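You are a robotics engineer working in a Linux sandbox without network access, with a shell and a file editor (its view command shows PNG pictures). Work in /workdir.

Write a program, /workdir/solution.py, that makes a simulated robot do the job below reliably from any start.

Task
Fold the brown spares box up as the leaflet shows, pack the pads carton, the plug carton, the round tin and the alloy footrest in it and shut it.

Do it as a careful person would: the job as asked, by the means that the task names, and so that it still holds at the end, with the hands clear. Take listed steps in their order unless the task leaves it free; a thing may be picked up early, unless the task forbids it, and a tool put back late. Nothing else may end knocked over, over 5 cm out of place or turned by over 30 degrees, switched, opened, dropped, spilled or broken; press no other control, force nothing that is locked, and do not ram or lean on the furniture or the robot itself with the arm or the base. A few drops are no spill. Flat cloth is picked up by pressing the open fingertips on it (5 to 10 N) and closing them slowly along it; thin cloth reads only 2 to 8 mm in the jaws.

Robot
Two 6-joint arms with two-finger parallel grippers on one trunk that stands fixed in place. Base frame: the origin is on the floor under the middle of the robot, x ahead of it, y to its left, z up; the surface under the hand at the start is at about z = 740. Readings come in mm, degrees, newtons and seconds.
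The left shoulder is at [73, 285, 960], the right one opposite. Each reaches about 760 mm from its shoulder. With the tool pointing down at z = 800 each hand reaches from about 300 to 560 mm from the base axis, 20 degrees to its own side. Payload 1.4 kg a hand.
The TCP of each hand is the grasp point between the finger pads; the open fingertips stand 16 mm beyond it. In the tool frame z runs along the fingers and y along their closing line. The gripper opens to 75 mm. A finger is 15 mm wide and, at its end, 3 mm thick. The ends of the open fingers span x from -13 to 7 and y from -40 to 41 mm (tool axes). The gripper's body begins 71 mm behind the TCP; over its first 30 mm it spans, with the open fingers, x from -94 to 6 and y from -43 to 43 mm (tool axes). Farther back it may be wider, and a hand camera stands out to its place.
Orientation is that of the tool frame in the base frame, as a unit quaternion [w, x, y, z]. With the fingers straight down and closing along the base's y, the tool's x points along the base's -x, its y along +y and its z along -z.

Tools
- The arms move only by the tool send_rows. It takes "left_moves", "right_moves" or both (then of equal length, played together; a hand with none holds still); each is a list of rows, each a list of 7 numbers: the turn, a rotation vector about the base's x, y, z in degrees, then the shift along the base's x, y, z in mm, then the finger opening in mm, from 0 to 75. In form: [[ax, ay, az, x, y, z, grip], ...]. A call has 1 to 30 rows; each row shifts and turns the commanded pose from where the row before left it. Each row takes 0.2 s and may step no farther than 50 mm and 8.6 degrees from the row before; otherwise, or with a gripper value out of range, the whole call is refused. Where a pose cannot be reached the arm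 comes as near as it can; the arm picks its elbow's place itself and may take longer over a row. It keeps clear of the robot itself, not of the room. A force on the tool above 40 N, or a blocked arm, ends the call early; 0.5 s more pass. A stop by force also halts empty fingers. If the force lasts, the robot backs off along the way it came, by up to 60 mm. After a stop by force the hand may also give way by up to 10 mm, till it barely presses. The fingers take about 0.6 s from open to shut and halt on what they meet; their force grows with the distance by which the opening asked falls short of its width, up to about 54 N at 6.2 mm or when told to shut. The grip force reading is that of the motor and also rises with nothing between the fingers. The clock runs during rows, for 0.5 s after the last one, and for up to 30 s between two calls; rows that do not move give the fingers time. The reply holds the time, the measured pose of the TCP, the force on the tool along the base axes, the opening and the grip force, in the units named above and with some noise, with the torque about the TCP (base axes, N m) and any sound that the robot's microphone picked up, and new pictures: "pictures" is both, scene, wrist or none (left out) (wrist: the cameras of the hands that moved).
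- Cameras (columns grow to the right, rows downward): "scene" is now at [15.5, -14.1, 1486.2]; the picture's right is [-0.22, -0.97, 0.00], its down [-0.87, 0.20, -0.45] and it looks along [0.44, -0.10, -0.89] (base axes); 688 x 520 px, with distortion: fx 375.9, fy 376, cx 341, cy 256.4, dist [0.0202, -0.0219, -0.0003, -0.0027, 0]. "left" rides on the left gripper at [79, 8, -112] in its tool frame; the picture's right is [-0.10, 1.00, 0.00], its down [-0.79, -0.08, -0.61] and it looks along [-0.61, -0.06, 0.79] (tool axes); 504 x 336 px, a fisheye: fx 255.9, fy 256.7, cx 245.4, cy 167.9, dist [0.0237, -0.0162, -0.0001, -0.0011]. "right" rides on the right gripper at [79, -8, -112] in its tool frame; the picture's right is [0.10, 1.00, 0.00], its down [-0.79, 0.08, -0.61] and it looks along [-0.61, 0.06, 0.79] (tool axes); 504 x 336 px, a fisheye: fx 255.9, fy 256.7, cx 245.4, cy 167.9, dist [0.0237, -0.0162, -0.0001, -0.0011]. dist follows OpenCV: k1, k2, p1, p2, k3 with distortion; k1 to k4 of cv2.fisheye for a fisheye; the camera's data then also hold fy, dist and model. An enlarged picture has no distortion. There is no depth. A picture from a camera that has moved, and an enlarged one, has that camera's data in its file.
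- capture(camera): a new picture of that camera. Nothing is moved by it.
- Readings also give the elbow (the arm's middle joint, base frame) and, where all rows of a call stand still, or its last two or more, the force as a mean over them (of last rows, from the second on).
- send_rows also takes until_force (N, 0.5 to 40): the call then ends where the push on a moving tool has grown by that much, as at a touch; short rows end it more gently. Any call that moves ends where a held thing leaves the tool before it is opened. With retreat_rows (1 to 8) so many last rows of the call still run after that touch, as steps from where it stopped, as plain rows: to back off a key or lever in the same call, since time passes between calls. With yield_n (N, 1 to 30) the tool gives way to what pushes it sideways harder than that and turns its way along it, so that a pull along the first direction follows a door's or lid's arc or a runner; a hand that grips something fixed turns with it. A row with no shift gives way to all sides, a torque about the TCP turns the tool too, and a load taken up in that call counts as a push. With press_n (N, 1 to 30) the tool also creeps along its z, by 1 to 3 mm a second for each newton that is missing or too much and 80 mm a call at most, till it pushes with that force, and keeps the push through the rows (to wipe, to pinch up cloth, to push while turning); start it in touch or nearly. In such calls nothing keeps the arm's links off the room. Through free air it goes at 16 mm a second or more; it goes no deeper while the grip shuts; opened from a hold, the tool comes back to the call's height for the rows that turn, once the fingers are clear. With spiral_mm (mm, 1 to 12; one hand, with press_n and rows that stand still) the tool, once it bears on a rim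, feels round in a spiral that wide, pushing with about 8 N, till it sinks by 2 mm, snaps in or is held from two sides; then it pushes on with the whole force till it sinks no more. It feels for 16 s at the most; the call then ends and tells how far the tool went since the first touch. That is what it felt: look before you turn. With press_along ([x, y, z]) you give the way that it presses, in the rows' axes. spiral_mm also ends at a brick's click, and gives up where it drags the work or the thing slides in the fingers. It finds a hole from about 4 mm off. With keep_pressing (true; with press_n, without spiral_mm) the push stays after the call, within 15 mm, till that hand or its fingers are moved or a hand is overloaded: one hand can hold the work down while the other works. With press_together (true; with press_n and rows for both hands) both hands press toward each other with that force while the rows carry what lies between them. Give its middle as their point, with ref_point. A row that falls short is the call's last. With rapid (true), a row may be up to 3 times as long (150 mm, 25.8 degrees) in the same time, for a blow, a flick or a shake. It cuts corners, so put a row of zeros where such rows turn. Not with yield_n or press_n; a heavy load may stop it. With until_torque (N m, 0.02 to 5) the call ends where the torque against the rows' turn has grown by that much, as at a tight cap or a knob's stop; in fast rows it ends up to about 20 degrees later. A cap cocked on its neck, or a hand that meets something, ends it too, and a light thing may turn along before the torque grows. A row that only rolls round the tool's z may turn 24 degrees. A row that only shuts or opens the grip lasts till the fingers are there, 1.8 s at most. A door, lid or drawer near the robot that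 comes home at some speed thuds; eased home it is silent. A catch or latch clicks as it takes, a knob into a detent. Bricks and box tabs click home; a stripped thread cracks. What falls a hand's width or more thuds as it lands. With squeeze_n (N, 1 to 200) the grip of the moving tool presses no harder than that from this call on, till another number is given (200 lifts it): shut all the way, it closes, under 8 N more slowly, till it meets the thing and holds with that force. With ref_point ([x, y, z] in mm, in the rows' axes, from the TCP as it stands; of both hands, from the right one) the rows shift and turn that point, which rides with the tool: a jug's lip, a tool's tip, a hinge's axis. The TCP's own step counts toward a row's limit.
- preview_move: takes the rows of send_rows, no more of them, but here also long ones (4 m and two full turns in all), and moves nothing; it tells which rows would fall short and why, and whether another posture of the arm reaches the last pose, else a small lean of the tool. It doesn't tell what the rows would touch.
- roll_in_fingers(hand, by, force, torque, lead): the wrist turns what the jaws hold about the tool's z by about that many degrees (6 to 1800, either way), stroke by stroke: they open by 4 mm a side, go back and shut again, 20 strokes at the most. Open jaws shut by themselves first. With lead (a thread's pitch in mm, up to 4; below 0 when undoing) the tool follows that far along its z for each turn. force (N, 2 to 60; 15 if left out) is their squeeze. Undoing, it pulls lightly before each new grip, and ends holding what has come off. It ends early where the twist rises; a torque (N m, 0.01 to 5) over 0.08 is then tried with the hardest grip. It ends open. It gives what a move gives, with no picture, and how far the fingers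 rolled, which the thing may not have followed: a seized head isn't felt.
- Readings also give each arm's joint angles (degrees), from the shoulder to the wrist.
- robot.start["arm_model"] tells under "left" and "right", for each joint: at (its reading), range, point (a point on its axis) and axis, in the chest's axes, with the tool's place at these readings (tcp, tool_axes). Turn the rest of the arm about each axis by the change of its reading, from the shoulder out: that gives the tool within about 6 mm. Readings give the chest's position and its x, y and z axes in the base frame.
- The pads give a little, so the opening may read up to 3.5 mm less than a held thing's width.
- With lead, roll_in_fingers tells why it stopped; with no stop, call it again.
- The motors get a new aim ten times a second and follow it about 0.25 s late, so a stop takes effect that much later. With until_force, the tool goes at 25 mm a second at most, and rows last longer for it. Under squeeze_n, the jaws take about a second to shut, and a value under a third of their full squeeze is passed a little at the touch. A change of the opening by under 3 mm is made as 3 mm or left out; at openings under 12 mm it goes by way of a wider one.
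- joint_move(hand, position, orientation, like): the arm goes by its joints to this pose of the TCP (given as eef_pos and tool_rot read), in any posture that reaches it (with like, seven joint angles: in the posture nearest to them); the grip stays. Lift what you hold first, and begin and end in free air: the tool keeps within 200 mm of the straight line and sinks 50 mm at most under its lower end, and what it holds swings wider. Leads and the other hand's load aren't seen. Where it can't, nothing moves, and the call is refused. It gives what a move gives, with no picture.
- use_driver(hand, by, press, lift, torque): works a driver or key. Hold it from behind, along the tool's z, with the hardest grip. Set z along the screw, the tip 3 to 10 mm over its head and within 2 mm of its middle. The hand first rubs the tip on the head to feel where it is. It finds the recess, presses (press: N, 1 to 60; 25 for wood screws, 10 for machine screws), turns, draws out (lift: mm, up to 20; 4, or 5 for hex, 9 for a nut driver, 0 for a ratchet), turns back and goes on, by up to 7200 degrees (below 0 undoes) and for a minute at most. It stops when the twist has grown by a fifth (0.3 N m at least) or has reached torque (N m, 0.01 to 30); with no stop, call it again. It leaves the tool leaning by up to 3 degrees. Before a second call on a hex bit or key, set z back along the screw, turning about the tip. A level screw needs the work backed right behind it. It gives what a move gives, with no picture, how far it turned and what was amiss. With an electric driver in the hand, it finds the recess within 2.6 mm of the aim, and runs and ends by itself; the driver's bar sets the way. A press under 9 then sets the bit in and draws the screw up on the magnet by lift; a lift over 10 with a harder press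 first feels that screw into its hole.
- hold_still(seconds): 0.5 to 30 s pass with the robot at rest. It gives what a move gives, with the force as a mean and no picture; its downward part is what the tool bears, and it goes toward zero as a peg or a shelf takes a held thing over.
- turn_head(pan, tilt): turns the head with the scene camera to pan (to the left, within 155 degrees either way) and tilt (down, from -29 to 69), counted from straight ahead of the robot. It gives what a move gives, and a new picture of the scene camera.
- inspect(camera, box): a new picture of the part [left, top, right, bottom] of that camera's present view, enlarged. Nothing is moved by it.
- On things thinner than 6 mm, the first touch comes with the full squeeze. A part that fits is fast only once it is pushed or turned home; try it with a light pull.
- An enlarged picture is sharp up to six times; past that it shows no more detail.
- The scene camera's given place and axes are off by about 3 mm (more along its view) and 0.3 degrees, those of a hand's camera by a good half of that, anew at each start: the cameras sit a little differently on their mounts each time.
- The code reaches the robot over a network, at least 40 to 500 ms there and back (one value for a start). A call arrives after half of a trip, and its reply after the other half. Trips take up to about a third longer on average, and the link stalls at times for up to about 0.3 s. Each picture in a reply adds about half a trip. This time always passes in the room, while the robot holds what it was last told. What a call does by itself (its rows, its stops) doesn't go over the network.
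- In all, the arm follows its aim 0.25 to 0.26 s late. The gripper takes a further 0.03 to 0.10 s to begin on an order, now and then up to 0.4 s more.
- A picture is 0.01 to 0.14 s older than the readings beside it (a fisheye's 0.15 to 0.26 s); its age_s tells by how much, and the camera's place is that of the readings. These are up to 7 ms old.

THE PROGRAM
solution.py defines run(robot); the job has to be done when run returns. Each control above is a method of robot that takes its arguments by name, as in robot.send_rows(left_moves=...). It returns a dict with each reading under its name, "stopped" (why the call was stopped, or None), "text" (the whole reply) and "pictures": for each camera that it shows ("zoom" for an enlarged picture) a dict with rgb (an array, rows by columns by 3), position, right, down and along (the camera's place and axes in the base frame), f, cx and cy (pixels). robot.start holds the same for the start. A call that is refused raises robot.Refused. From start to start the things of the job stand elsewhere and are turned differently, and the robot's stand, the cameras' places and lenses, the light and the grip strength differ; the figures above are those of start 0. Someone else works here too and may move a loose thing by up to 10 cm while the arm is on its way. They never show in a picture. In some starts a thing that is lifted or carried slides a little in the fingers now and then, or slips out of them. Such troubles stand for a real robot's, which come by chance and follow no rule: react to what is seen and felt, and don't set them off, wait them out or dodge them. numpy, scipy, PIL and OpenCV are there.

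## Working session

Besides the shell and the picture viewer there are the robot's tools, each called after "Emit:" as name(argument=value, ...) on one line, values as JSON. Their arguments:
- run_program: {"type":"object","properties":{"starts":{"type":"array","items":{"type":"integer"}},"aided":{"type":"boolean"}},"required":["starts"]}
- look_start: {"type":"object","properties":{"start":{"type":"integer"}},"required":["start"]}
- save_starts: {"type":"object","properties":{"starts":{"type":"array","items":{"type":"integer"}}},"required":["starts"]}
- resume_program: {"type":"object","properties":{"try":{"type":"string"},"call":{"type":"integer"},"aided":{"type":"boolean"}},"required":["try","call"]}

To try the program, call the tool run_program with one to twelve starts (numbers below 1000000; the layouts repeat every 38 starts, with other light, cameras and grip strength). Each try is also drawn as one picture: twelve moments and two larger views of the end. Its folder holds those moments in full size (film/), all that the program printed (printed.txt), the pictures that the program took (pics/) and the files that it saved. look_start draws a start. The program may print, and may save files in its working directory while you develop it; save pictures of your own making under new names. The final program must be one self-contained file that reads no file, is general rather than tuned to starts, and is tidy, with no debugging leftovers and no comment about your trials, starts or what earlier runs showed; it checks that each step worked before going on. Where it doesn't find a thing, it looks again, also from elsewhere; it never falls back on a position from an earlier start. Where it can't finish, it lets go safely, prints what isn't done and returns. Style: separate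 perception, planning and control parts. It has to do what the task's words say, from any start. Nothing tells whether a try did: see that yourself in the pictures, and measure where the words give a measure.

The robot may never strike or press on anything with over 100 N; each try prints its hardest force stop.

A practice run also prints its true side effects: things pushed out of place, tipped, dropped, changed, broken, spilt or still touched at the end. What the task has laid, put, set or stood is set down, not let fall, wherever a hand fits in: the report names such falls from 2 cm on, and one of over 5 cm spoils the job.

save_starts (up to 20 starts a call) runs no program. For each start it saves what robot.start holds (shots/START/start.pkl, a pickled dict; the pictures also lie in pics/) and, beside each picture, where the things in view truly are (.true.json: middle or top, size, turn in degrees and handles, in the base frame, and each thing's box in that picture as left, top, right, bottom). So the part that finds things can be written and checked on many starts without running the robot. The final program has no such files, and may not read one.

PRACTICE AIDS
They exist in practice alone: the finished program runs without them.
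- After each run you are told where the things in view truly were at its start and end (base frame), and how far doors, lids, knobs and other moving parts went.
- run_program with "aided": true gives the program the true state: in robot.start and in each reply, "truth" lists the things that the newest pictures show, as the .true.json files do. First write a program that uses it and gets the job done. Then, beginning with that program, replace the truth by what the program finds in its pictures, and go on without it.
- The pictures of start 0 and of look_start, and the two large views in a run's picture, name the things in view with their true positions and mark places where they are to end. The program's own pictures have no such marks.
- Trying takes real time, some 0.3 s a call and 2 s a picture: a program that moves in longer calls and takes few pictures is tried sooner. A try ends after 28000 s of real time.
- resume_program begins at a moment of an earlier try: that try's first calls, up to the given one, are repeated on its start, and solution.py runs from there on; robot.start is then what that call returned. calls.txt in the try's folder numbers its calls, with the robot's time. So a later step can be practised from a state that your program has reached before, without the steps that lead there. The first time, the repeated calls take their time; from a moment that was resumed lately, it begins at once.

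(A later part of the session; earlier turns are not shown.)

```bash
cd /workdir; cat lib/j_job.py; cat lib/i_pack.py
```

```text
# ======================================================================
# The job: its steps in order, each with its check
# ======================================================================

class Job(Folder, Packer):
    """The whole job. Each step can be begun again after a failure."""

    def steps(self):
        """The inner wall's crease is worked first: once the sides stand, the hand has no room for that."""
        return [("find the blank and the things", self.look_round),
                ("clear the bench", self.clear_bench),
                ("lay the blank out", self.lay_out),
                ("work the inner wall's crease", partial(self.crease, "inner", 0, -X, (368, 150), bend=0, least=32)),
                ("fold the far side up", partial(self.stand_up, "far", 35, (-10, -110), 28, 83.0)),
                ("fold the near side up", partial(self.stand_up, "near", 32, (-10, -110), 15, 81.0)),
                ("turn the ears in", self.fold_ears),
                ("roll the front wall and lock it", self.fold_front),
                ("fold the lid's flap up", partial(self.crease, "flap", 0, -X, (380, -90), bend=25, least=48, room=30)),
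                ("fold the lid's far wing up", partial(self.stand_up, "far_wing", 235, (-25, 138), 22, 94.0)),
                ("fold the lid's near wing up", partial(self.stand_up, "near_wing", 235, (-25, 138), 22, 94.0)),
                ("raise the back wall", self.fold_back),
                *[("pack the " + name, partial(self.pack, name)) for name in KINDS],
                ("shut the lid", self.close)]

    def look_round(self):
        self.take_stock()
        self.seek(*KINDS)
        self.survey(self.right)

    def lay_out(self):
        self.park(self.right)
        self.survey(self.left)
        self.bring(385, 125, 110)
        self.park(self.left)
        self.survey(self.right, 2)
        self.bring(375, 125, 40, yaw=5)

    def fold_ears(self):
        self.seek(*KINDS)
        self.clear_bench()
        self.bring(375, 14, 15, yaw=2)
        self.tuck_ears(self.left, ("near_back", "far_back"), (-10, -105))
        self.tuck_ears(self.right, ("far_front", "near_front"), (-10, 112))

    def fold_front(self):
        if self.box["top"] < 75:
            self.bring(372, 22, 20, yaw=2, room=55)
            if self.box["front"] < 30:
                self.raise_front()
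            before = self.box
            self.roll_front()
            self.eyes.expect(**LOCKED)
            if not self.as_expected(20):
                self.eyes.expect(**dict({name: before[name] for name in LOCKED}, front=50.0, top=35.0, inner=68.0))
                self.review(front=(0, 90), top=(0, 60), inner=(30, 90))
                raise Failure("the front wall has not locked")
        self.press_home()

    def fold_back(self):
        self.bring(385, -90, 25)
        if self.box["back"] < 25:
            self.raise_back()
        self.review(back=(0, 70))
        if self.box["back"] < 25:
            raise Failure("the back wall does not stay up")

    def close(self):
        self.park()
        if "lid" in self.done:
            self.eyes.choose([dict(back=back, lid=lid, flap=60.0) for back, lid in ((35, 3), (48, 38), (48, 52), (86, 75))] + [SHUT])
        self.review(**{name: (max(0, self.box[name] - 10), min(92, self.box[name] + 10)) for name in ("back", "lid")})
        self.done.add("lid")
        self.travel(self.right, self.box.pose @ hand(0, (90, 50), (0, -120, 110)), 0)
        self.look(self.right)
        self.shut_lid()
        self.eyes.expect(**SHUT)
        if not self.as_expected(8):
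            raise Failure("the lid does not stay shut")

    def as_expected(self, most):
        """Whether no more than so many square centimetres of card stand out beyond the outline that the box should have."""
        self.review()
        return self.eyes.overhang() < most and self.eyes.fit.support > 0.45

    def let_go(self):
        """Free both hands and take them clear of the work."""
        self.holder = None
        for arm in self.rig.arms:
            if distance(arm.goal, PARK[arm.name])[0] > 30:
                self.rig.hold_measured([arm], 4)
                if arm.opening > 14 and arm.squeeze > 8 and arm.grip < 5:
                    self.release(arm, False)
                low = max(0.0, TABLE_Z + 100 - arm.point(TIP)[2])
                out = drawn_back(arm.goal, min(low, 40.0))
                self.rig.move(arm, Step(arm.goal, min(75.0, arm.opening + 25) * (arm.opening > 1)), Step(arm.goal, wait=0.8),
                              out, raised(out, low - out[2, 3] + arm.goal[2, 3]), speed=80, loose=True, squeeze_n=200)
        self.park()

    def attempt(self, step, tries=4):
        """Do a step; after a failure let go, look again and begin it anew. Returns whether it is done."""
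        for n in range(tries):
            try:
                if n:
                    self.let_go()
                    if self.box:
                        self.review() or self.review(**self.eyes.doubtful({}))
                step()
                return True
            except (Failure, self.rig.robot.Refused) as trouble:
                print("Trouble:", trouble)
                log("TROUBLE", trouble)  # dev
        return False


def run(robot):
    job = Job(robot)
    steps = job.steps()
    while steps and job.attempt(steps[0][1]):
        steps.pop(0)
    job.attempt(job.let_go)
    print("Not done: " + "; ".join(name for name, _ in steps) if steps else "The box is folded, packed and shut.")


# ======================================================================
# The job: finding, moving and packing the things
# ======================================================================

SEARCH_AREA = (175, 760), (-500, 150)
SEARCH_POSES = [hand(yaw, (yaw, 15), (x, y, TABLE_Z + 130))
                for x, y, yaw in ((330, -200, 90), (330, -380, 90), (330, -150, -90), (400, -300, 0), (400, -100, 0))]


class Packer(Worker):
    """Handles the four things, all with the right hand."""

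    def seek(self, *names):
        """Find the things from the head or, failing that, with the wrist camera from several places."""
        self.park()
        missing = list(names)
        for pose in [None] + SEARCH_POSES:
            if pose is None:
                view = self.eyes.zoom(np.array(corners(*SEARCH_AREA, (TABLE_Z,)), float), 12)
            elif self.right.margin(pose) > 2:
                self.travel(self.right, pose, 75)
                view = self.eyes.wrist(self.right)
            for name in list(missing):
                thing = self.eyes.find(view, KINDS[name], *SEARCH_AREA, [t for n, t in self.things.items() if n not in missing])
                if thing:
                    self.things[name] = thing
                    missing.remove(name)
            if not missing:
                return
        raise Failure("the %s is not to be seen" % missing[0])

    def still_there(self, thing):
        """Look from the hand whether the thing lies where it should; note where it does lie."""
        name = thing.kind.name
        found = self.eyes.spot(self.right, thing, self.others(name))
        if found:
            self.things[name] = found
        else:
            self.seek(name)
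        return bool(found) and found.off(thing) < 18

    def rake(self, name):
        """Slide a thing that lies too far off or hemmed in with the shut fingers. Returns whether there was a way."""
        arm = self.right
        plan = rake_way(arm, self.things[name], self.bench, self.obstacles(arm, name))
        if plan is None:
            return False
        self.travel(arm, drawn_back(plan[0], HOVER), 75)
        plan = self.still_there(self.things[name]) and rake_way(arm, self.things[name], self.bench, self.obstacles(arm, name))
        if plan:
            pose, shift = plan
            end, push = frame(pos=shift) @ pose, 1.5 * unit(shift) - 3 * Z
            self.travel(arm, raised(pose, 32), 0)
            self.rig.move(arm, Step(raised(pose, 28), 0, wait=0.8), pose, Step(pose, push=push), Step(end, push=push),
                          raised(end, 50), speed=60, loose=True)
            tell(self.rig, " raked " + name, arm)  # dev
            self.seek(*self.loose_things())
        return True

    def make_room(self, name):
        """Bring a thing within the hand's reach, by moving it or else one of its neighbours."""
        apart = {n: gap(self.things[n].hull(), self.things[name].hull()) for n in self.loose_things() if n != name}
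        names = [name] + sorted((n for n in apart if apart[n] < 25), key=apart.get)
        if not any(self.park_thing(n) or self.rake(n) for n in names):
            raise Failure("the %s lies where the hand cannot take it" % name)

    def carry(self, thing, grasp, opening, target):
        """Take the thing from under the hand, carry it and set it down. Returns whether it stayed in the jaws."""
        arm, pose, end, width = self.right, thing.pose @ grasp, raised(target.pose @ grasp, -1), thing.kind.size[1]
        way = carry_way(arm, grasp, thing, target, self.obstacles(arm, thing.kind.name))
        if way is None or arm.margin(pose) < 0:
            return False
        stop = self.rig.move(arm, Step(drawn_back(pose, 35), opening), pose, Step(pose, wait=0.4), speed=70)
        tell(self.rig, " down", arm, thing.pose)  # dev
        stop = stop or self.rig.move(arm, Step(pose, 0, wait=0.6), Step(pose, wait=0.8), squeeze_n=18)
        tell(self.rig, " got", arm, thing.pose)  # dev
        if not stop and width - 6 < arm.opening < width + 8:
            stop = self.rig.move(arm, *way, speed=140) or self.rig.move(arm, end, Step(end, wait=0.4), speed=60)
            tell(self.rig, " set", arm, target.pose)  # dev
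        held = not stop and width - 6 < arm.opening < width + 8
        self.release(arm, held or arm.opening < 10)
        return held

    def release(self, arm, down=True):
        """Open the jaws a little and draw them back; a thing that is not yet down is lowered till it rests."""
        if not down:
            self.rig.move(arm, raised(arm.goal, TABLE_Z + 5 - arm.point(TIP)[2]), speed=50, until_force=8.0)
        pose = arm.goal
        self.rig.move(arm, Step(pose, min(75.0, arm.opening + 11)), Step(pose, wait=0.6), Step(drawn_back(pose, 24), wait=1.2),
                      drawn_back(pose, HOVER), speed=90, squeeze_n=200)
        tell(self.rig, " off")  # dev
        self.rig.move(arm, Step(arm.goal, 75, wait=0.6))

    def transfer(self, name, targets, steepest=np.inf):
        """One try at moving a thing to one of the targets. Returns how far off it then lies; None if there is no way."""
        arm = self.right
        plan = plan_transfer(arm, self.things[name], targets, self.obstacles(arm, name), steepest)
        if plan is None:
            return None
        thing, grasp, opening, target = plan
        log("transfer", name, thing.place[:2].round(), round(thing.yaw), "grasp", rotvec(grasp[:3, :3] @ DOWN).round(), round(grasp[0, 3]), opening, "to", target.place[:2].round(), round(target.yaw))  # dev
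        self.travel(arm, drawn_back(thing.pose @ grasp, HOVER), 75)
        if not self.still_there(thing):
            return np.inf
        if self.carry(self.things[name], grasp, opening, target):
            self.still_there(target)
        else:
            self.seek(name)
        return self.things[name].off(target)

    def park_thing(self, name):
        """Set a thing down out of the way. Returns whether there was a way to take it."""
        places = parking_places(self.right, self.things[name], self.bench, self.others(name))
        return self.transfer(name, places) is not None

    def clear_bench(self):
        """Move the things that lie where the blank is to be folded; those nearest to the hand go first."""
        for _ in range(14):
            names = sorted((n for n, thing in self.things.items() if not out_of_the_way(self.right, thing, self.bench, 515, 0)),
                           key=lambda n: np.linalg.norm(self.things[n].place - self.right.kin.base))
            if not names:
                return
            if not any(self.park_thing(name) for name in names):
                self.make_room(names[-1])
        raise Failure("the bench cannot be cleared")

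    def packed(self, name):
        return self.box.holds(self.things[name].hull())

    def loose_things(self):
        return [name for name in KINDS if not self.packed(name)]

    def pack(self, name):
        """Put a thing in its place in the box; one that ends a little off is set right once."""
        arm, corrected = self.right, False
        for n in range(7):
            if not self.packed(name):
                self.travel(arm, self.box.pose @ hand(90, (90, 10), (0, 10, 90)), 75)
                self.look(arm)
            off = self.transfer(name, packing_places(self.box, KINDS[name], n > 2), 30)
            log("pack", name, "off", off and round(off, 1), apply(inverse(self.box.pose), self.things[name].place).round())  # dev
            if self.packed(name):
                if off is None or off < 7 or corrected:
                    return
                corrected = True
            elif off is None:
                self.make_room(name)
        raise Failure("the %s is not in the box" % name)
```

```bash
cd /workdir; cat lib/g_hands.py
```

```text
# ======================================================================
# The job: moving about, looking and shifting the box
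# ======================================================================

PARK = {"left": frame(DOWN, (250, 520, 1000)), "right": frame(DOWN, (250, -480, 1000))}
SURVEY = {"left": ((-20, (0, 15), (20, 120, 110)), (-80, (-90, 30), (-20, 20, 80)),
                   (30, (0, 10), (-40, 200, 80)), (-90, (0, 25), (-120, 60, 70))),
          "right": ((90, (90, 35), (0, -60, 80)), (40, (40, 20), (-30, -80, 110)),
                    (90, (0, 30), (-120, 0, 70)), (0, (60, 25), (-40, -140, 80)))}


class Worker:
    """The robot at the bench: what all steps of the job share."""

    def __init__(self, robot):
        self.rig = Rig(robot)
        self.eyes = Eyes(self.rig)
        self.left, self.right = self.rig.arms
        self.holder, self.bench, self.leaflet, self.things, self.done = None, None, [], {}, set()

    @property
    def box(self):
        return self.eyes.box

    def others(self, name):
        return [thing for key, thing in self.things.items() if key != name]

    def obstacles(self, arm, without=None):
        other = self.rig.other(arm)
        return (other.hulls(other.pose, other.opening) + self.leaflet + [thing.hull() for thing in self.others(without)]
                + (self.box.slabs() if self.box else []))

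    def travel(self, arm, pose, grip=None, speed=200.0):
        samples = free_way(arm, pose, arm.grip if grip is None else grip, self.obstacles(arm), speed)
        if self.rig.play({arm: samples}, free=True):
            raise Failure("the %s arm was stopped on its way" % arm.name)

    def park(self, *arms):
        for arm in arms or self.rig.arms:
            if distance(arm.goal, PARK[arm.name])[0] > 30:
                self.travel(arm, PARK[arm.name])

    def review(self, **folds):
        """Take the hands out of the view and find the box anew. Returns whether it is as it should be."""
        self.park()
        good = self.eyes.review(**folds)
        seen(self.eyes, None, good, folds)  # dev
        return good

    def look(self, arm, **folds):
        """Look at the box from where the hand is; if it isn't where it should be, find it and look again."""
        self.eyes.touched(5.0, 1.5)
        good = self.eyes.look(arm, **folds)
        seen(self.eyes, arm, good, folds)  # dev
        if self.holder and not good and self.eyes.fit.support < 0.4:
            raise Failure("the box is not where the hand holds it")
        if good or self.holder:
            return
        stance, grip = inverse(self.box.pose) @ arm.goal, arm.grip
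        if not (self.review(**folds) or self.review(**self.eyes.doubtful(folds))):
            raise Failure("the box is not seen clearly")
        if arm.margin(self.box.pose @ stance) > 0:
            self.travel(arm, self.box.pose @ stance, grip)
            good = self.eyes.look(arm, **folds)
            seen(self.eyes, arm, good, folds)  # dev

    def take_stock(self):
        """Find the flat blank, the bench's edges and the leaflet."""
        self.rig.move_both({arm: [PARK[arm.name]] for arm in self.rig.arms}, speed=220)
        for pan, tilt in ((12, 62), (-10, 62), (35, 58)):
            view = self.eyes.scene(self.rig.take(self.rig.robot.turn_head(pan=pan, tilt=tilt)))
            box, share = find_box(view, [Box(400, 100, 0)], np.arange(-180, 180, 2.0))
            if share > 0.4 and self.eyes.level_on(box):
                self.bench, self.leaflet = find_bench(view), find_leaflet(view)
                log("bench", self.bench, "leaflet", self.leaflet and self.leaflet[0][:2, :2].round().tolist())  # dev
                return
        raise Failure("the flat blank is not to be seen")

    def survey(self, arm, views=4):
        """Learn the arm's pose error from several views of the blank."""
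        for yaw, lean, tip in SURVEY[arm.name][:views]:
            spot = self.box.pose[:3, 3] + tip
            poses = [hand(yaw, lean, spot + share * (vec(370, 150 * arm.side, spot[2]) - spot)) for share in (0, 0.25, 0.5, 0.7)]
            for pose in [pose for pose in poses if arm.margin(pose) > 2][:1]:
                self.travel(arm, pose)
                good = self.eyes.look(arm)
                seen(self.eyes, arm, good)  # dev
                if not good:
                    self.review()

    def drag(self, spots, goal):
        """Slide the box to the goal under the open fingertips of one hand, or of both, which can turn it.
        spots: for each hand the places on the box where it may stand."""
        stands, motion = drag_stands(self.box, goal, spots, self.leaflet), goal.pose @ inverse(self.box.pose)
        for arm, pose in stands.items():
            self.travel(arm, raised(pose, 75), 75)
        self.rig.move_both({arm: [raised(pose, 8)] for arm, pose in stands.items()}, speed=120)
        self.rig.move_both({arm: [raised(pose, 2), Step(pose, push=-Z * 11, wait=0.8)] for arm, pose in stands.items()}, speed=50)
        shifts = {arm: apply(motion, arm.point(TIP)) - arm.point(TIP) for arm in spots}
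        targets, rest = {arm: arm.point(TIP) + shifts[arm] for arm in spots}, dict(shifts)

        def reached(arm):
            return frame(pos=(arm.point(TIP) - apply(stands[arm], TIP)) * (1, 1, 0)) @ stands[arm]
        for n in range(3):
            paths = {}
            for arm in spots:
                push = 11 * (0.5 * rest[arm] / max(3.0, np.linalg.norm(rest[arm])) - Z)
                before, stands[arm] = stands[arm], (frame(pos=rest[arm]) if n else motion) @ stands[arm]
                paths[arm] = [Step(before, push=push), Step(stands[arm], push=push), Step(stands[arm], push=push, wait=0.4)]
            if self.rig.move_both(paths, speed=80, loose=True):
                stands.update({arm: reached(arm) for arm in spots})
            rest = {arm: (targets[arm] - arm.point(TIP)) * (1, 1, 0) for arm in spots}
            tell(self.rig, " drag %s" % np.round(list(rest.values())).tolist())  # dev
            if all(rest[arm] @ unit(shifts[arm]) < 5 for arm in spots):
                break
        ends = {arm: reached(arm) for arm in spots}
        self.rig.move_both({arm: [Step(end, push=-Z * 8), end, raised(end, 8), raised(end, 75)] for arm, end in ends.items()},
                           speed=120, free=True, loose=True)
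        tell(self.rig, "dragged")  # dev
        x, y, _ = goal.pose[:3, 3] - np.mean(list(rest.values()), axis=0)
        self.eyes.box = goal.changed(x=x, y=y)
        self.eyes.touched(angle=3.0 + len(spots))
        self.look(next(iter(spots)))

    def bring(self, x, y, within=12.0, yaw=None, room=12.0):
        """Shift the box to this place, or as near to it as leaves room to the leaflet; if a yaw is given, turn it to that."""
        for _ in range(8):
            box = self.box
            swing = 0 if yaw is None or abs(y - box["y"]) > 110 else wrap(yaw - box["yaw"])
            goal = box.changed(x=x, y=y, yaw=box["yaw"] + np.clip(swing, -24, 24) * (abs(swing) > 5))
            while clearance(goal.slabs(), self.leaflet, room) < room:
                goal = goal.changed(x=goal["x"] - 3)
            across = (0, 50, -50, 90, -90) if box["near"] < 20 > box["far"] else (0,)
            if abs(swing) > 5:
                ahead = 110 * (box["front"] > 45)
                self.drag({self.left: [vec(dx, ahead + 115, CARD) for dx in across],
                           self.right: [vec(dx, ahead - 100, CARD) for dx in across]}, goal)
            elif distance(box.pose, goal.pose)[0] > within or clearance(box.slabs(), self.leaflet, room) < room - 8:
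                arm = self.left if y + box["y"] > 0 or box["near_back"] > 45 else self.right
                self.park(self.rig.other(arm))
                self.drag({arm: [vec(dx - 10, 215 if box["near_back"] > 45 else 20 * arm.side, CARD) for dx in across[:3]]}, goal)
            else:
                return

    def bear(self, arm, steps, press, along=-Z, **options):
        """Follow the steps while the robot keeps the tool bearing down with press; its aim drifts by that."""
        return self.rig.move(arm, *steps, press_n=float(press), press_along=along.tolist(), **options)

    def hold(self, arm, pose, press):
        """Set the shut fingertips down on the card and keep it pressed to the bench."""
        self.travel(arm, raised(pose, 25), 0)
        self.rig.move(arm, raised(pose, 8), speed=80)
        self.bear(arm, [Step(pose, push=-Z * force, wait=0.6) for force in (3, press - 8, press - 8)], press,
                  speed=40, keep_pressing=True)
        self.holder = arm
        tell(self.rig, "hold", arm, self.box.pose)  # dev

    def lift_off(self, arm, height=70.0):
        self.rig.hold_measured([arm], 10)
        self.rig.move(arm, raised(arm.pose, height), loose=True)
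        self.holder = None if arm is self.holder else self.holder
```

```bash
cd /workdir; cat lib/f_plan.py
```

```text
# ======================================================================
# Planning: hand poses and paths, worked out from the box as it is seen
# ======================================================================

def hand(yaw, lean, tip, at=TIP):
    """A tool pose with its point at on tip; lean: the direction that the fingers point to, and how far from down."""
    rot = turn(vec(sind(lean[0]), -cosd(lean[0]), 0), lean[1]) @ turn(Z, yaw) @ DOWN
    return frame(rot, vec(*tip) - rot @ at)


def raised(pose, height):
    return frame(pos=Z * height) @ pose


def drawn_back(pose, length):
    return pose @ frame(pos=-Z * length)


def free_way(arm, target, grip, obstacles, speed):
    """Samples that take the arm to the target clear of the obstacles, over the top where need be."""
    def room(q):
        hulls = arm.hulls(arm.error.true_pose(q, np.zeros(6)), max(grip, arm.grip))
        return min(clearance(hulls, obstacles, 25.0), min(hull[:, 2].min() for hull in hulls[:5]) - TABLE_Z)

    needed = min(room(arm.goal_q), room(arm.joints_for(target)[0]), 25.0) - 3
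    best = None
    for height in (0, 120, 190, 260, 330):
        lifted = [raised(pose, TABLE_Z + height - pose[2, 3]) for pose in (arm.goal, target)
                  if pose[2, 3] < TABLE_Z + height - 10]
        samples = arm.swing([pose for pose in lifted if arm.margin(pose) > 0] + [target], grip, speed)
        least = min(room(q) for q, _, _ in samples)
        if least >= needed:
            return samples
        if best is None or least > best[0]:
            best = least, samples
    if best[0] <= 0 < needed:
        raise Failure("the %s arm finds no free way" % arm.name)
    return best[1]


def drag_stands(box, goal, spots, leaflet):
    """For each hand, a pose with its open fingertips on one of its spots, from which it can take the box to the goal."""
    motion = goal.pose @ inverse(box.pose)
    around = leaflet + [slab for slab in box.slabs() if slab[:, 2].max() > TABLE_Z + 12]

    def options(arm):
        poses = [hand(yaw, (yaw, lean), apply(box.pose, spot) + Z * lean / 10)
                 for spot in spots[arm] for lean in (0, 10, 20, 30) for yaw in vec(-60, -35, -15) * arm.side]
        merits = [min(8, 2 * clearance(arm.hulls(pose, 75), around, 4.0),
                      *(arm.margin(raised(end, height)) for end in (pose, motion @ pose) for height in (0, 75))) for pose in poses]
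        return [(merits[n], poses[n], arm.hulls(poses[n], 75)) for n in np.argsort(-vec(*merits), kind="stable")[:12]]

    def merit(choice):
        return min([option[0] for option in choice] + [clearance(a[2], b[2], 24.0) / 3 for a, b in zip(choice, choice[1:])])
    return {arm: option[1] for arm, option in zip(spots, max(product(*map(options, spots)), key=merit))}


def crease_moment(angle, length):
    """What a crease of this length resists with (N mm) when first bent to this angle."""
    return length / 167 * min(13.0 * angle, 250.0)


class Straddle:
    """The jaws across a crease whose inner panel lies on the bench: u runs outward from the crease, z up from the
    bench, and lean tips the hand inward. The hand camera is on the side that camera (a world direction) names, and
    tilt tips the hand to that side."""

    def __init__(self, box, name, along, camera, tilt=0.0):
        panel = PANELS[name]
        side = np.cross(Z, panel.outward)
        place = frame(np.c_[panel.outward, side, Z], panel.hinge * (1, 1, 0) + np.abs(side) * along)
        self.frame = box.frames()[panel.parent] @ place
        self.depth = {"inner": 50.9, "top": 57.6}.get(name, panel.depth)
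        self.axis, self.length = -self.frame[:3, 1], np.linalg.norm(panel.outline[0] - panel.outline[-1])
        self.sense = np.sign(self.frame[:3, 1] @ camera)
        self.rot = turn(Z, -90 * self.sense) @ DOWN @ turn(Y, -tilt)
        self.tip = TIP + X * 4.5 * (tilt > 0)

    def pose(self, lean, u, z, at):
        rot = turn(Y, -lean) @ self.rot
        return self.frame @ frame(rot, vec(u, 0, z) - rot @ at)

    def heel(self, opening):
        """The inner fingertip's outer corner, in the tool frame."""
        return self.tip - Y * self.sense * (opening / 2 + 3)

    def standing(self, lean, inset, opening, press=0.0, height=CARD, grip=None, wait=0.0, both=False, inward=0.0):
        """The inner fingertip on the inner panel, its heel inset from the crease; both: the press is shared."""
        heel, push = self.heel(opening), -Z * press - self.frame[:3, 0] * inward
        return Step(self.pose(lean, -inset, height, heel), grip, push, self.tip if both else heel, wait)

    def span(self, lean, inset, start):
        """The opening while the outer pad carries the panel's edge along from the angle start."""
        rise = min(self.depth * sind(start) + inset * sind(lean), 0.9 * self.depth)
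        return np.sqrt(self.depth ** 2 - rise ** 2) + inset * cosd(lean) - 3

    def greatest_lean(self, arm, wanted, obstacles):
        for lean in range(20, wanted + 1, 2):
            poses = [self.standing(lean, *place).pose for place in ((18, 45), (6, 3))]
            if min(map(arm.margin, poses)) < 3 or clearance(arm.hulls(poses[1], 3), obstacles, 3.0) < 3:
                return lean - 2
        return wanted


def ear_grip(box, name, angle, sense, tilt):
    """The jaws on an ear's top edge; sense 1 has the hand camera beyond the ear's free end, -1 over its crease."""
    panel = PANELS[name]
    down, outward = -PANELS[panel.parent].outward, panel.outward
    rot = np.c_[outward * sense, np.cross(down, outward * sense), down] @ turn(Y, -tilt)
    place, rest = (box.changed(**{panel.parent: side, name: angle}).frames()[name]
                   for side in (84, np.interp(angle, (0, 60), (box[panel.parent], 82))))
    rot, spot = place[:3, :3] @ rot, apply(rest, -down * 123 + outward * 120 + Z * CARD / 2)
    torque = place[:3, :3] @ panel.axis * crease_moment(angle, 48) / 1000
    return Step(frame(rot, spot - rot @ TIP), None, np.r_[0, 0, 0, torque])


def ear_fold(box, name):
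    """Three lists of waypoints: the open jaws come down astride the side behind its back ear and sweep the ear round;
    they shut on both; they let the ear out again while the outer finger backs the side."""
    jaw = Straddle(box, PANELS[name].parent, 0, Y, 20)

    def step(y, u, z, opening, sweep=0.0, wait=0.0):
        pose = frame(pos=box.pose[:3, 1] * y) @ jaw.pose(0, u, z, jaw.tip)
        return Step(pose, opening, -box.pose[:3, 1] * sweep, wait=wait)
    sweep = (116, -1, 80, 44), (116, -1, 31, 44), (85, -1, 31, 44, 1), (62, -5, 31, 44, 2), (52, -4, 31, 26, 1)
    shut = (52, -1, 31, 0), (52, -1, 31, 0, 0, 1.2)
    leave = (52, -9, 31, 30, 0, 0.6), (100, -9, 32, 34), (104, -9, 85, 34)
    return [[step(*row) for row in rows] for rows in (sweep, shut, leave)]


FRONT_GRIP = -45.0
PALM = vec(-90, 0, -71)


def front_step(box, u, z, lean, opening, inward, down):
    """A waypoint at the front wall: the inner fingertip's place, lean and opening, and the push inward and down."""
    jaw = Straddle(box, "front", FRONT_GRIP, -X)
    pose = jaw.pose(lean, u, z, jaw.heel(max(opening, 9 * (u < 0)) - 3))
    return Step(pose, opening, -jaw.frame[:3, 0] * inward - Z * down, jaw.heel(opening), 0.4)


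def front_wedge(box):
    """The shut fingers go under the front strip like a wedge, stand the wall upright and let it spring back."""
    places = ((125, 70, 0, 0), (125, 17, 0, 0), (95, 11, 0, 0), (74, 10, 0, 0), (60, 10, 3, 0), (48, 11, 5, -1),
              (40, 19, 5, -2), (32, 31, 4, -3), (21, 40, 5, -2), (10, 43, 5, -1), (2, 44, 6, 0),
              (24, 38, 1, 0), (52, 30, 0, 0), (78, 36, 0, 0), (90, 110, 0, 0))
    return [front_step(box, u, z, -48, 0, inward, down) for u, z, inward, down in places]


def front_roll(box):
    """Four lists of waypoints: the open jaws come to the half raised wall and stand it upright, by the strip's face or, if
    the strip is bent far over already, by the wall's; the outer finger backs it while the inner one rolls the strip over
    the ears and down; the jaws shut on the double wall."""
    into_jaw = inverse(Straddle(box, "front", 0, -X).frame)

    def on_inner(top, inner, reach, front=90):
        place = box.changed(front=front, top=top, inner=inner).frames()["inner"]
        return apply(into_jaw @ place, PANELS["inner"].hinge * Y - Y * reach)[::2]
    if box["top"] + box["inner"] > 82:
        enter = (50, 136, -48, 66, 0, 0), (18, 78, -48, 66, 0, 0)
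        rise = [(36 * cosd(front) - 44, 36 * sind(front) + 50, -48, 66, 6, 0) for front in (55, 70, 90)]
    else:
        start = min(box["front"], 46)
        enter = [(*(on_inner(2, 45, 28, start) + shift), -48, 46, 0, 0) for shift in ((32, 55), (20, 0))]
        rise = [(*on_inner(2, inner, 30, front), -48, 46, inward, down) for front, inner, inward, down in
                ((start + 3, 50, 1, -0.5), (60, 56, 3, 0), (75, 63, 3.5, 2), (88, 74, 3, 4))]
    roll = ((*on_inner(28, 72, 30), -20, 36, 2.5, 9), (*on_inner(40, 75, 32), -8, 36, 1, 13),
            (*on_inner(52, 78, 34), -2, 33, 0, 15), (*on_inner(62, 78, 36), 0, 29, 0, 15))
    shut = (-21, 28, 0, 20, 0, 9), (-11, 26, 0, 9, 0, 3), (-8, 25, 0, 0, 0, 1)
    return [[front_step(box, *row) for row in rows] for rows in (enter, rise, roll, shut)]


def hem_press(box, tip, rise, press, grip=None):
    """The jaws, their tip left in its place on the double wall, tipped along the wall till the palm is at this height."""
    reach = PALM - TIP
    level = np.degrees(np.arcsin((TABLE_Z + rise - tip[2]) / np.linalg.norm(reach)))
    rot = Straddle(box, "front", 0, -X, level - np.degrees(np.arctan(reach[2] / reach[0]))).pose(0, 0, 0, TIP)[:3, :3]
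    return Step(frame(rot, tip - rot @ TIP), grip, -Z * press, PALM, 0.4)


def flap_grip(box, back, lid):
    """The jaws on the faces of the lid's flap."""
    jaw, place = Straddle(box, "back", 0, -X, 18), box.changed(back=back, lid=lid).frames()["flap"]
    u, _, z = apply(inverse(jaw.frame) @ place, PANELS["flap"].hinge + Y * 22)
    return jaw.pose(back + lid + min(box["flap"], 58) - 90, u, z, TIP)


def lid_touch(box, back, lid, reach, lean, push=1.2, opening=0):
    """The front fingertip on the outside of the lid, reach from its crease, pushing on it."""
    jaw, place = Straddle(box, "back", 0, -X), box.changed(back=back, lid=lid).frames()["lid"]
    u, _, z = apply(inverse(jaw.frame) @ place, (PANELS["lid"].hinge + Y * reach) * Y)
    return Step(jaw.pose(lean, u, z, jaw.heel(opening)), opening, place[:3, 2] * push, jaw.heel(opening))


def lid_stance(box, lid, down, forward, at=45.0):
    """The open fingertips square on the lid, the rear one by its crease: they set the lid's angle and hold the box down.
    Their push acts that far from the crease."""
    jaw = Straddle(box, "back", 0, -X)
    pose = lid_touch(box, 91, lid, 87, lid - 89, opening=72).pose
    return Step(pose, 72, -Z * down - box.pose[:3, 1] * forward, jaw.heel(72) + Y * jaw.sense * (87 - at), 0.4)


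def over_front(box, u, z, lean=-60.0, inward=0.0, press=0.0):
    """The shut fingertips, from the front, that far outside the front wall and that high."""
    jaw = Straddle(box, "front", 0, -X)
    return Step(jaw.pose(lean, u, z, jaw.heel(0)), 0, box.pose[:3, 1] * inward - Z * press, wait=0.4)


# The lid's angle and the press on it; the other hand's place, height, lean and push at the flap.
FLAP_WAY = ((64, 3.5, 9, 80, -15, 1), (64, 6, -4, 74, -15, 4.5), (64, 10, -16, 72, -17, 5), (64, 12, -26, 72, -20, 5),
            (69, 13, -25, 72, -28, 5.5), (73, 13, -22, 68, -39, 6), (78, 13, -19, 63, -48, 6.5), (82, 13, -15, 62, -52, 6))
WORK_EDGE = -250.0
PACKING = {"pads carton": (-3, 36), "plug carton": (52, 2), "round tin": (-3, -42), "alloy footrest": (-55, 2)}
HOVER = 60.0


def out_of_the_way(arm, thing, bench, reach, spare):
    """Whether the thing lies on the bench beside the folding work, with mm to spare, where the hand takes it from above."""
    low, high = thing.hull().min(0) - spare, thing.hull().max(0) + spare / 2
    return (high[1] < WORK_EDGE + 7 and low[1] > bench[1] + 4 and low[0] > bench[0] + 4 and thing.place[0] > 255
            and np.linalg.norm((thing.place - arm.kin.base)[:2]) < reach)


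def parking_places(arm, thing, bench, others):
    """Places out of the way, filled from the near side, that leave the jaws room round this thing and the others."""
    places = [Thing(thing.kind, x, y, yaw) for x in np.arange(280, 570, 12.0) for y in np.arange(-280, -440, -12.0)
              for yaw in range(0, 360, 30)]
    places.sort(key=lambda p: p.place[0] + abs(p.place[1] + 304) + 30 * abs(cosd(p.yaw)) + abs(wrap(p.yaw - thing.yaw)) / 9)
    free = []
    for beside, reach in ((26, 470), (17, 505)):
        for place in places:
            if len(free) < 150 and out_of_the_way(arm, place, bench, reach, 14) and min(
                    clearance([place.hull(beside)], [other.hull() for other in others], 1.0),
                    clearance([place.hull()], [other.hull(beside) for other in others], 1.0)) > 0.5:
                free.append(place)
    return free


def packing_places(box, kind, anywhere):
    """The thing's place in the box, lying either way round, then places a little off it and, if need be, all the others."""
    x, y = PACKING[kind.name]
    places = [(x + dx, y + dy, yaw) for dx, dy in ((0, 0), (4, 0), (-4, 0), (0, -6), (8, -3), (-8, -3)) for yaw in (90, 270)]
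    if anywhere:
        places += sorted((place for place in product(range(-60, 61, 15), range(-56, 57, 14), (90, 270, 0, 180))
                          if np.abs(Thing(kind, *place).hull()[:, :2]).max() < 74), key=lambda p: np.hypot(p[0] - x, p[1] - y))
    return [Thing(kind, *apply(box.pose, (x, y, 0))[:2], box["yaw"] + yaw, CARD) for x, y, yaw in places]


def grasps(thing, steepest):
    """Ways to take the thing, the plainest first: the thing as the jaws face it, and the tool's pose in its frame."""
    length, width, _ = thing.kind.size
    options = []
    for yaw in range(0, 360, 15 if thing.kind.round else 180):
        for lean in (0, 12, -12, 24, -24, 36, -36, 46, -46):
            for tilt in (0,) if width > 30 else (0, 12, -12, 22, -22):
                for shift in (0,) if thing.kind.round else (0, length / 4, -length / 4):
                    rot = turn(X, tilt) @ turn(Y, lean) @ DOWN
                    grasp = frame(rot, vec(shift, 0, 13 + 0.2 * abs(tilt)) - rot @ (TIP - 8 * Z))
                    cost = abs(lean) + 3 * abs(tilt) + abs(shift)
                    options.append((cost + abs(wrap(thing.yaw + yaw - 45)) / 25, thing.turned(thing.yaw + yaw), grasp))
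    return [option[1:] for option in sorted(options, key=lambda option: option[0]) if option[0] < steepest]


def hand_fits(arm, pose, opening, obstacles, room):
    """Whether the hand can come down to this pose along its fingers."""
    if min(arm.margin(drawn_back(pose, back), arm.stand_room) for back in (0, HOVER)) < 2:
        return False
    hulls = arm.hulls(pose, opening)
    return (min(hull[:, 2].min() for hull in hulls[2:]) > TABLE_Z + 12 and clearance(hulls[:2], obstacles, room) >= room
            and clearance(hulls[2:], obstacles, 8.0) >= 8)


def carry_way(arm, grasp, thing, target, obstacles):
    """Tool poses that carry the thing level and as low as is clear to over the target, or None."""
    swing = wrap(target.yaw - thing.yaw)
    for height in (32, 74):
        for angle in (swing, swing - 360 * np.sign(swing)):
            stops = [Thing(thing.kind, *(thing.place + (target.place - thing.place) * share)[:2], thing.yaw + angle * share, height)
                     for share in np.linspace(0, 1, 9)]
            if all(arm.margin(stop.pose @ grasp) > 1 for stop in stops) and all(
                    clearance([stop.hull()] + arm.hulls(stop.pose @ grasp, 50)[2:], obstacles, 8.0) >= 8 for stop in stops):
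                return [stop.pose @ grasp for stop in stops]
    return None


def plan_transfer(arm, thing, targets, obstacles, steepest):
    """The thing as the jaws face it, the grasp, the opening to come down with and the target; None if there is no way."""
    width = thing.kind.size[1]
    standing = [hull for hull in obstacles if hull[:, 2].max() > TABLE_Z + 6]
    for faced, grasp in grasps(thing, steepest):
        for opening in (width + 22, width + 13):
            if hand_fits(arm, faced.pose @ grasp, opening, standing, 2.0):
                for target in targets:
                    if (clearance([target.hull()], standing, 2.0) >= 2 and hand_fits(arm, target.pose @ grasp, width + 9, standing, 0.5)
                            and carry_way(arm, grasp, faced, target, standing)):
                        return faced, grasp, opening, target
                break
    return None


def frees(arm, thing, shift, bench, obstacles):
    """Whether the thing slides clear by this shift, to a place on the bench where the hand can take it."""
    end = Thing(thing.kind, *(thing.place + shift)[:2], thing.yaw)
    return (np.all(end.hull().min(0)[:2] > np.add(bench, 4)) and clearance([np.r_[thing.hull(-4), end.hull(-4)]], obstacles, 1.0) > 0.5
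            and any(hand_fits(arm, faced.pose @ grasp, thing.kind.size[1] + 17, obstacles, 2.0) for faced, grasp in grasps(end, 30)))


def rake_way(arm, thing, bench, obstacles):
    """The shut fingers behind a thing that cannot be taken where it lies, and their shift that brings it nearer or into the
    open; None if there is no way."""
    standing = [hull for hull in obstacles if hull[:, 2].max() > TABLE_Z + 6]
    out = (thing.place - arm.kin.base) * (1, 1, 0)
    across = thing.pose[:3, 1] * np.sign(thing.pose[:3, 1] @ out)
    inward = -across if across @ unit(out) > 0.7 and not thing.kind.round else -unit(out)
    nearer = [110 * inward] if np.linalg.norm(out) > 480 else []
    aside = [turn(Z, thing.yaw + angle)[:, 0] * length for length in (85, 120, 150) for angle in range(0, 360, 90)]
    for shift in nearer + [shift for shift in aside if frees(arm, thing, shift - 11 * unit(shift), bench, standing)]:
        way = unit(shift)
        tip = thing.place - way * (((thing.place - thing.hull()) @ way).max() + 11) + Z * 11
        for lean, yaw in product((25, 10, 35, 42, 48, 53), (90, -90)):
            pose = hand(azimuth(-way) + yaw, (azimuth(out), lean), tip)
            if hand_fits(arm, pose, 0, standing, 2.0) and arm.margin(frame(pos=shift) @ pose) > 2:
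                return pose, shift
    return None
```

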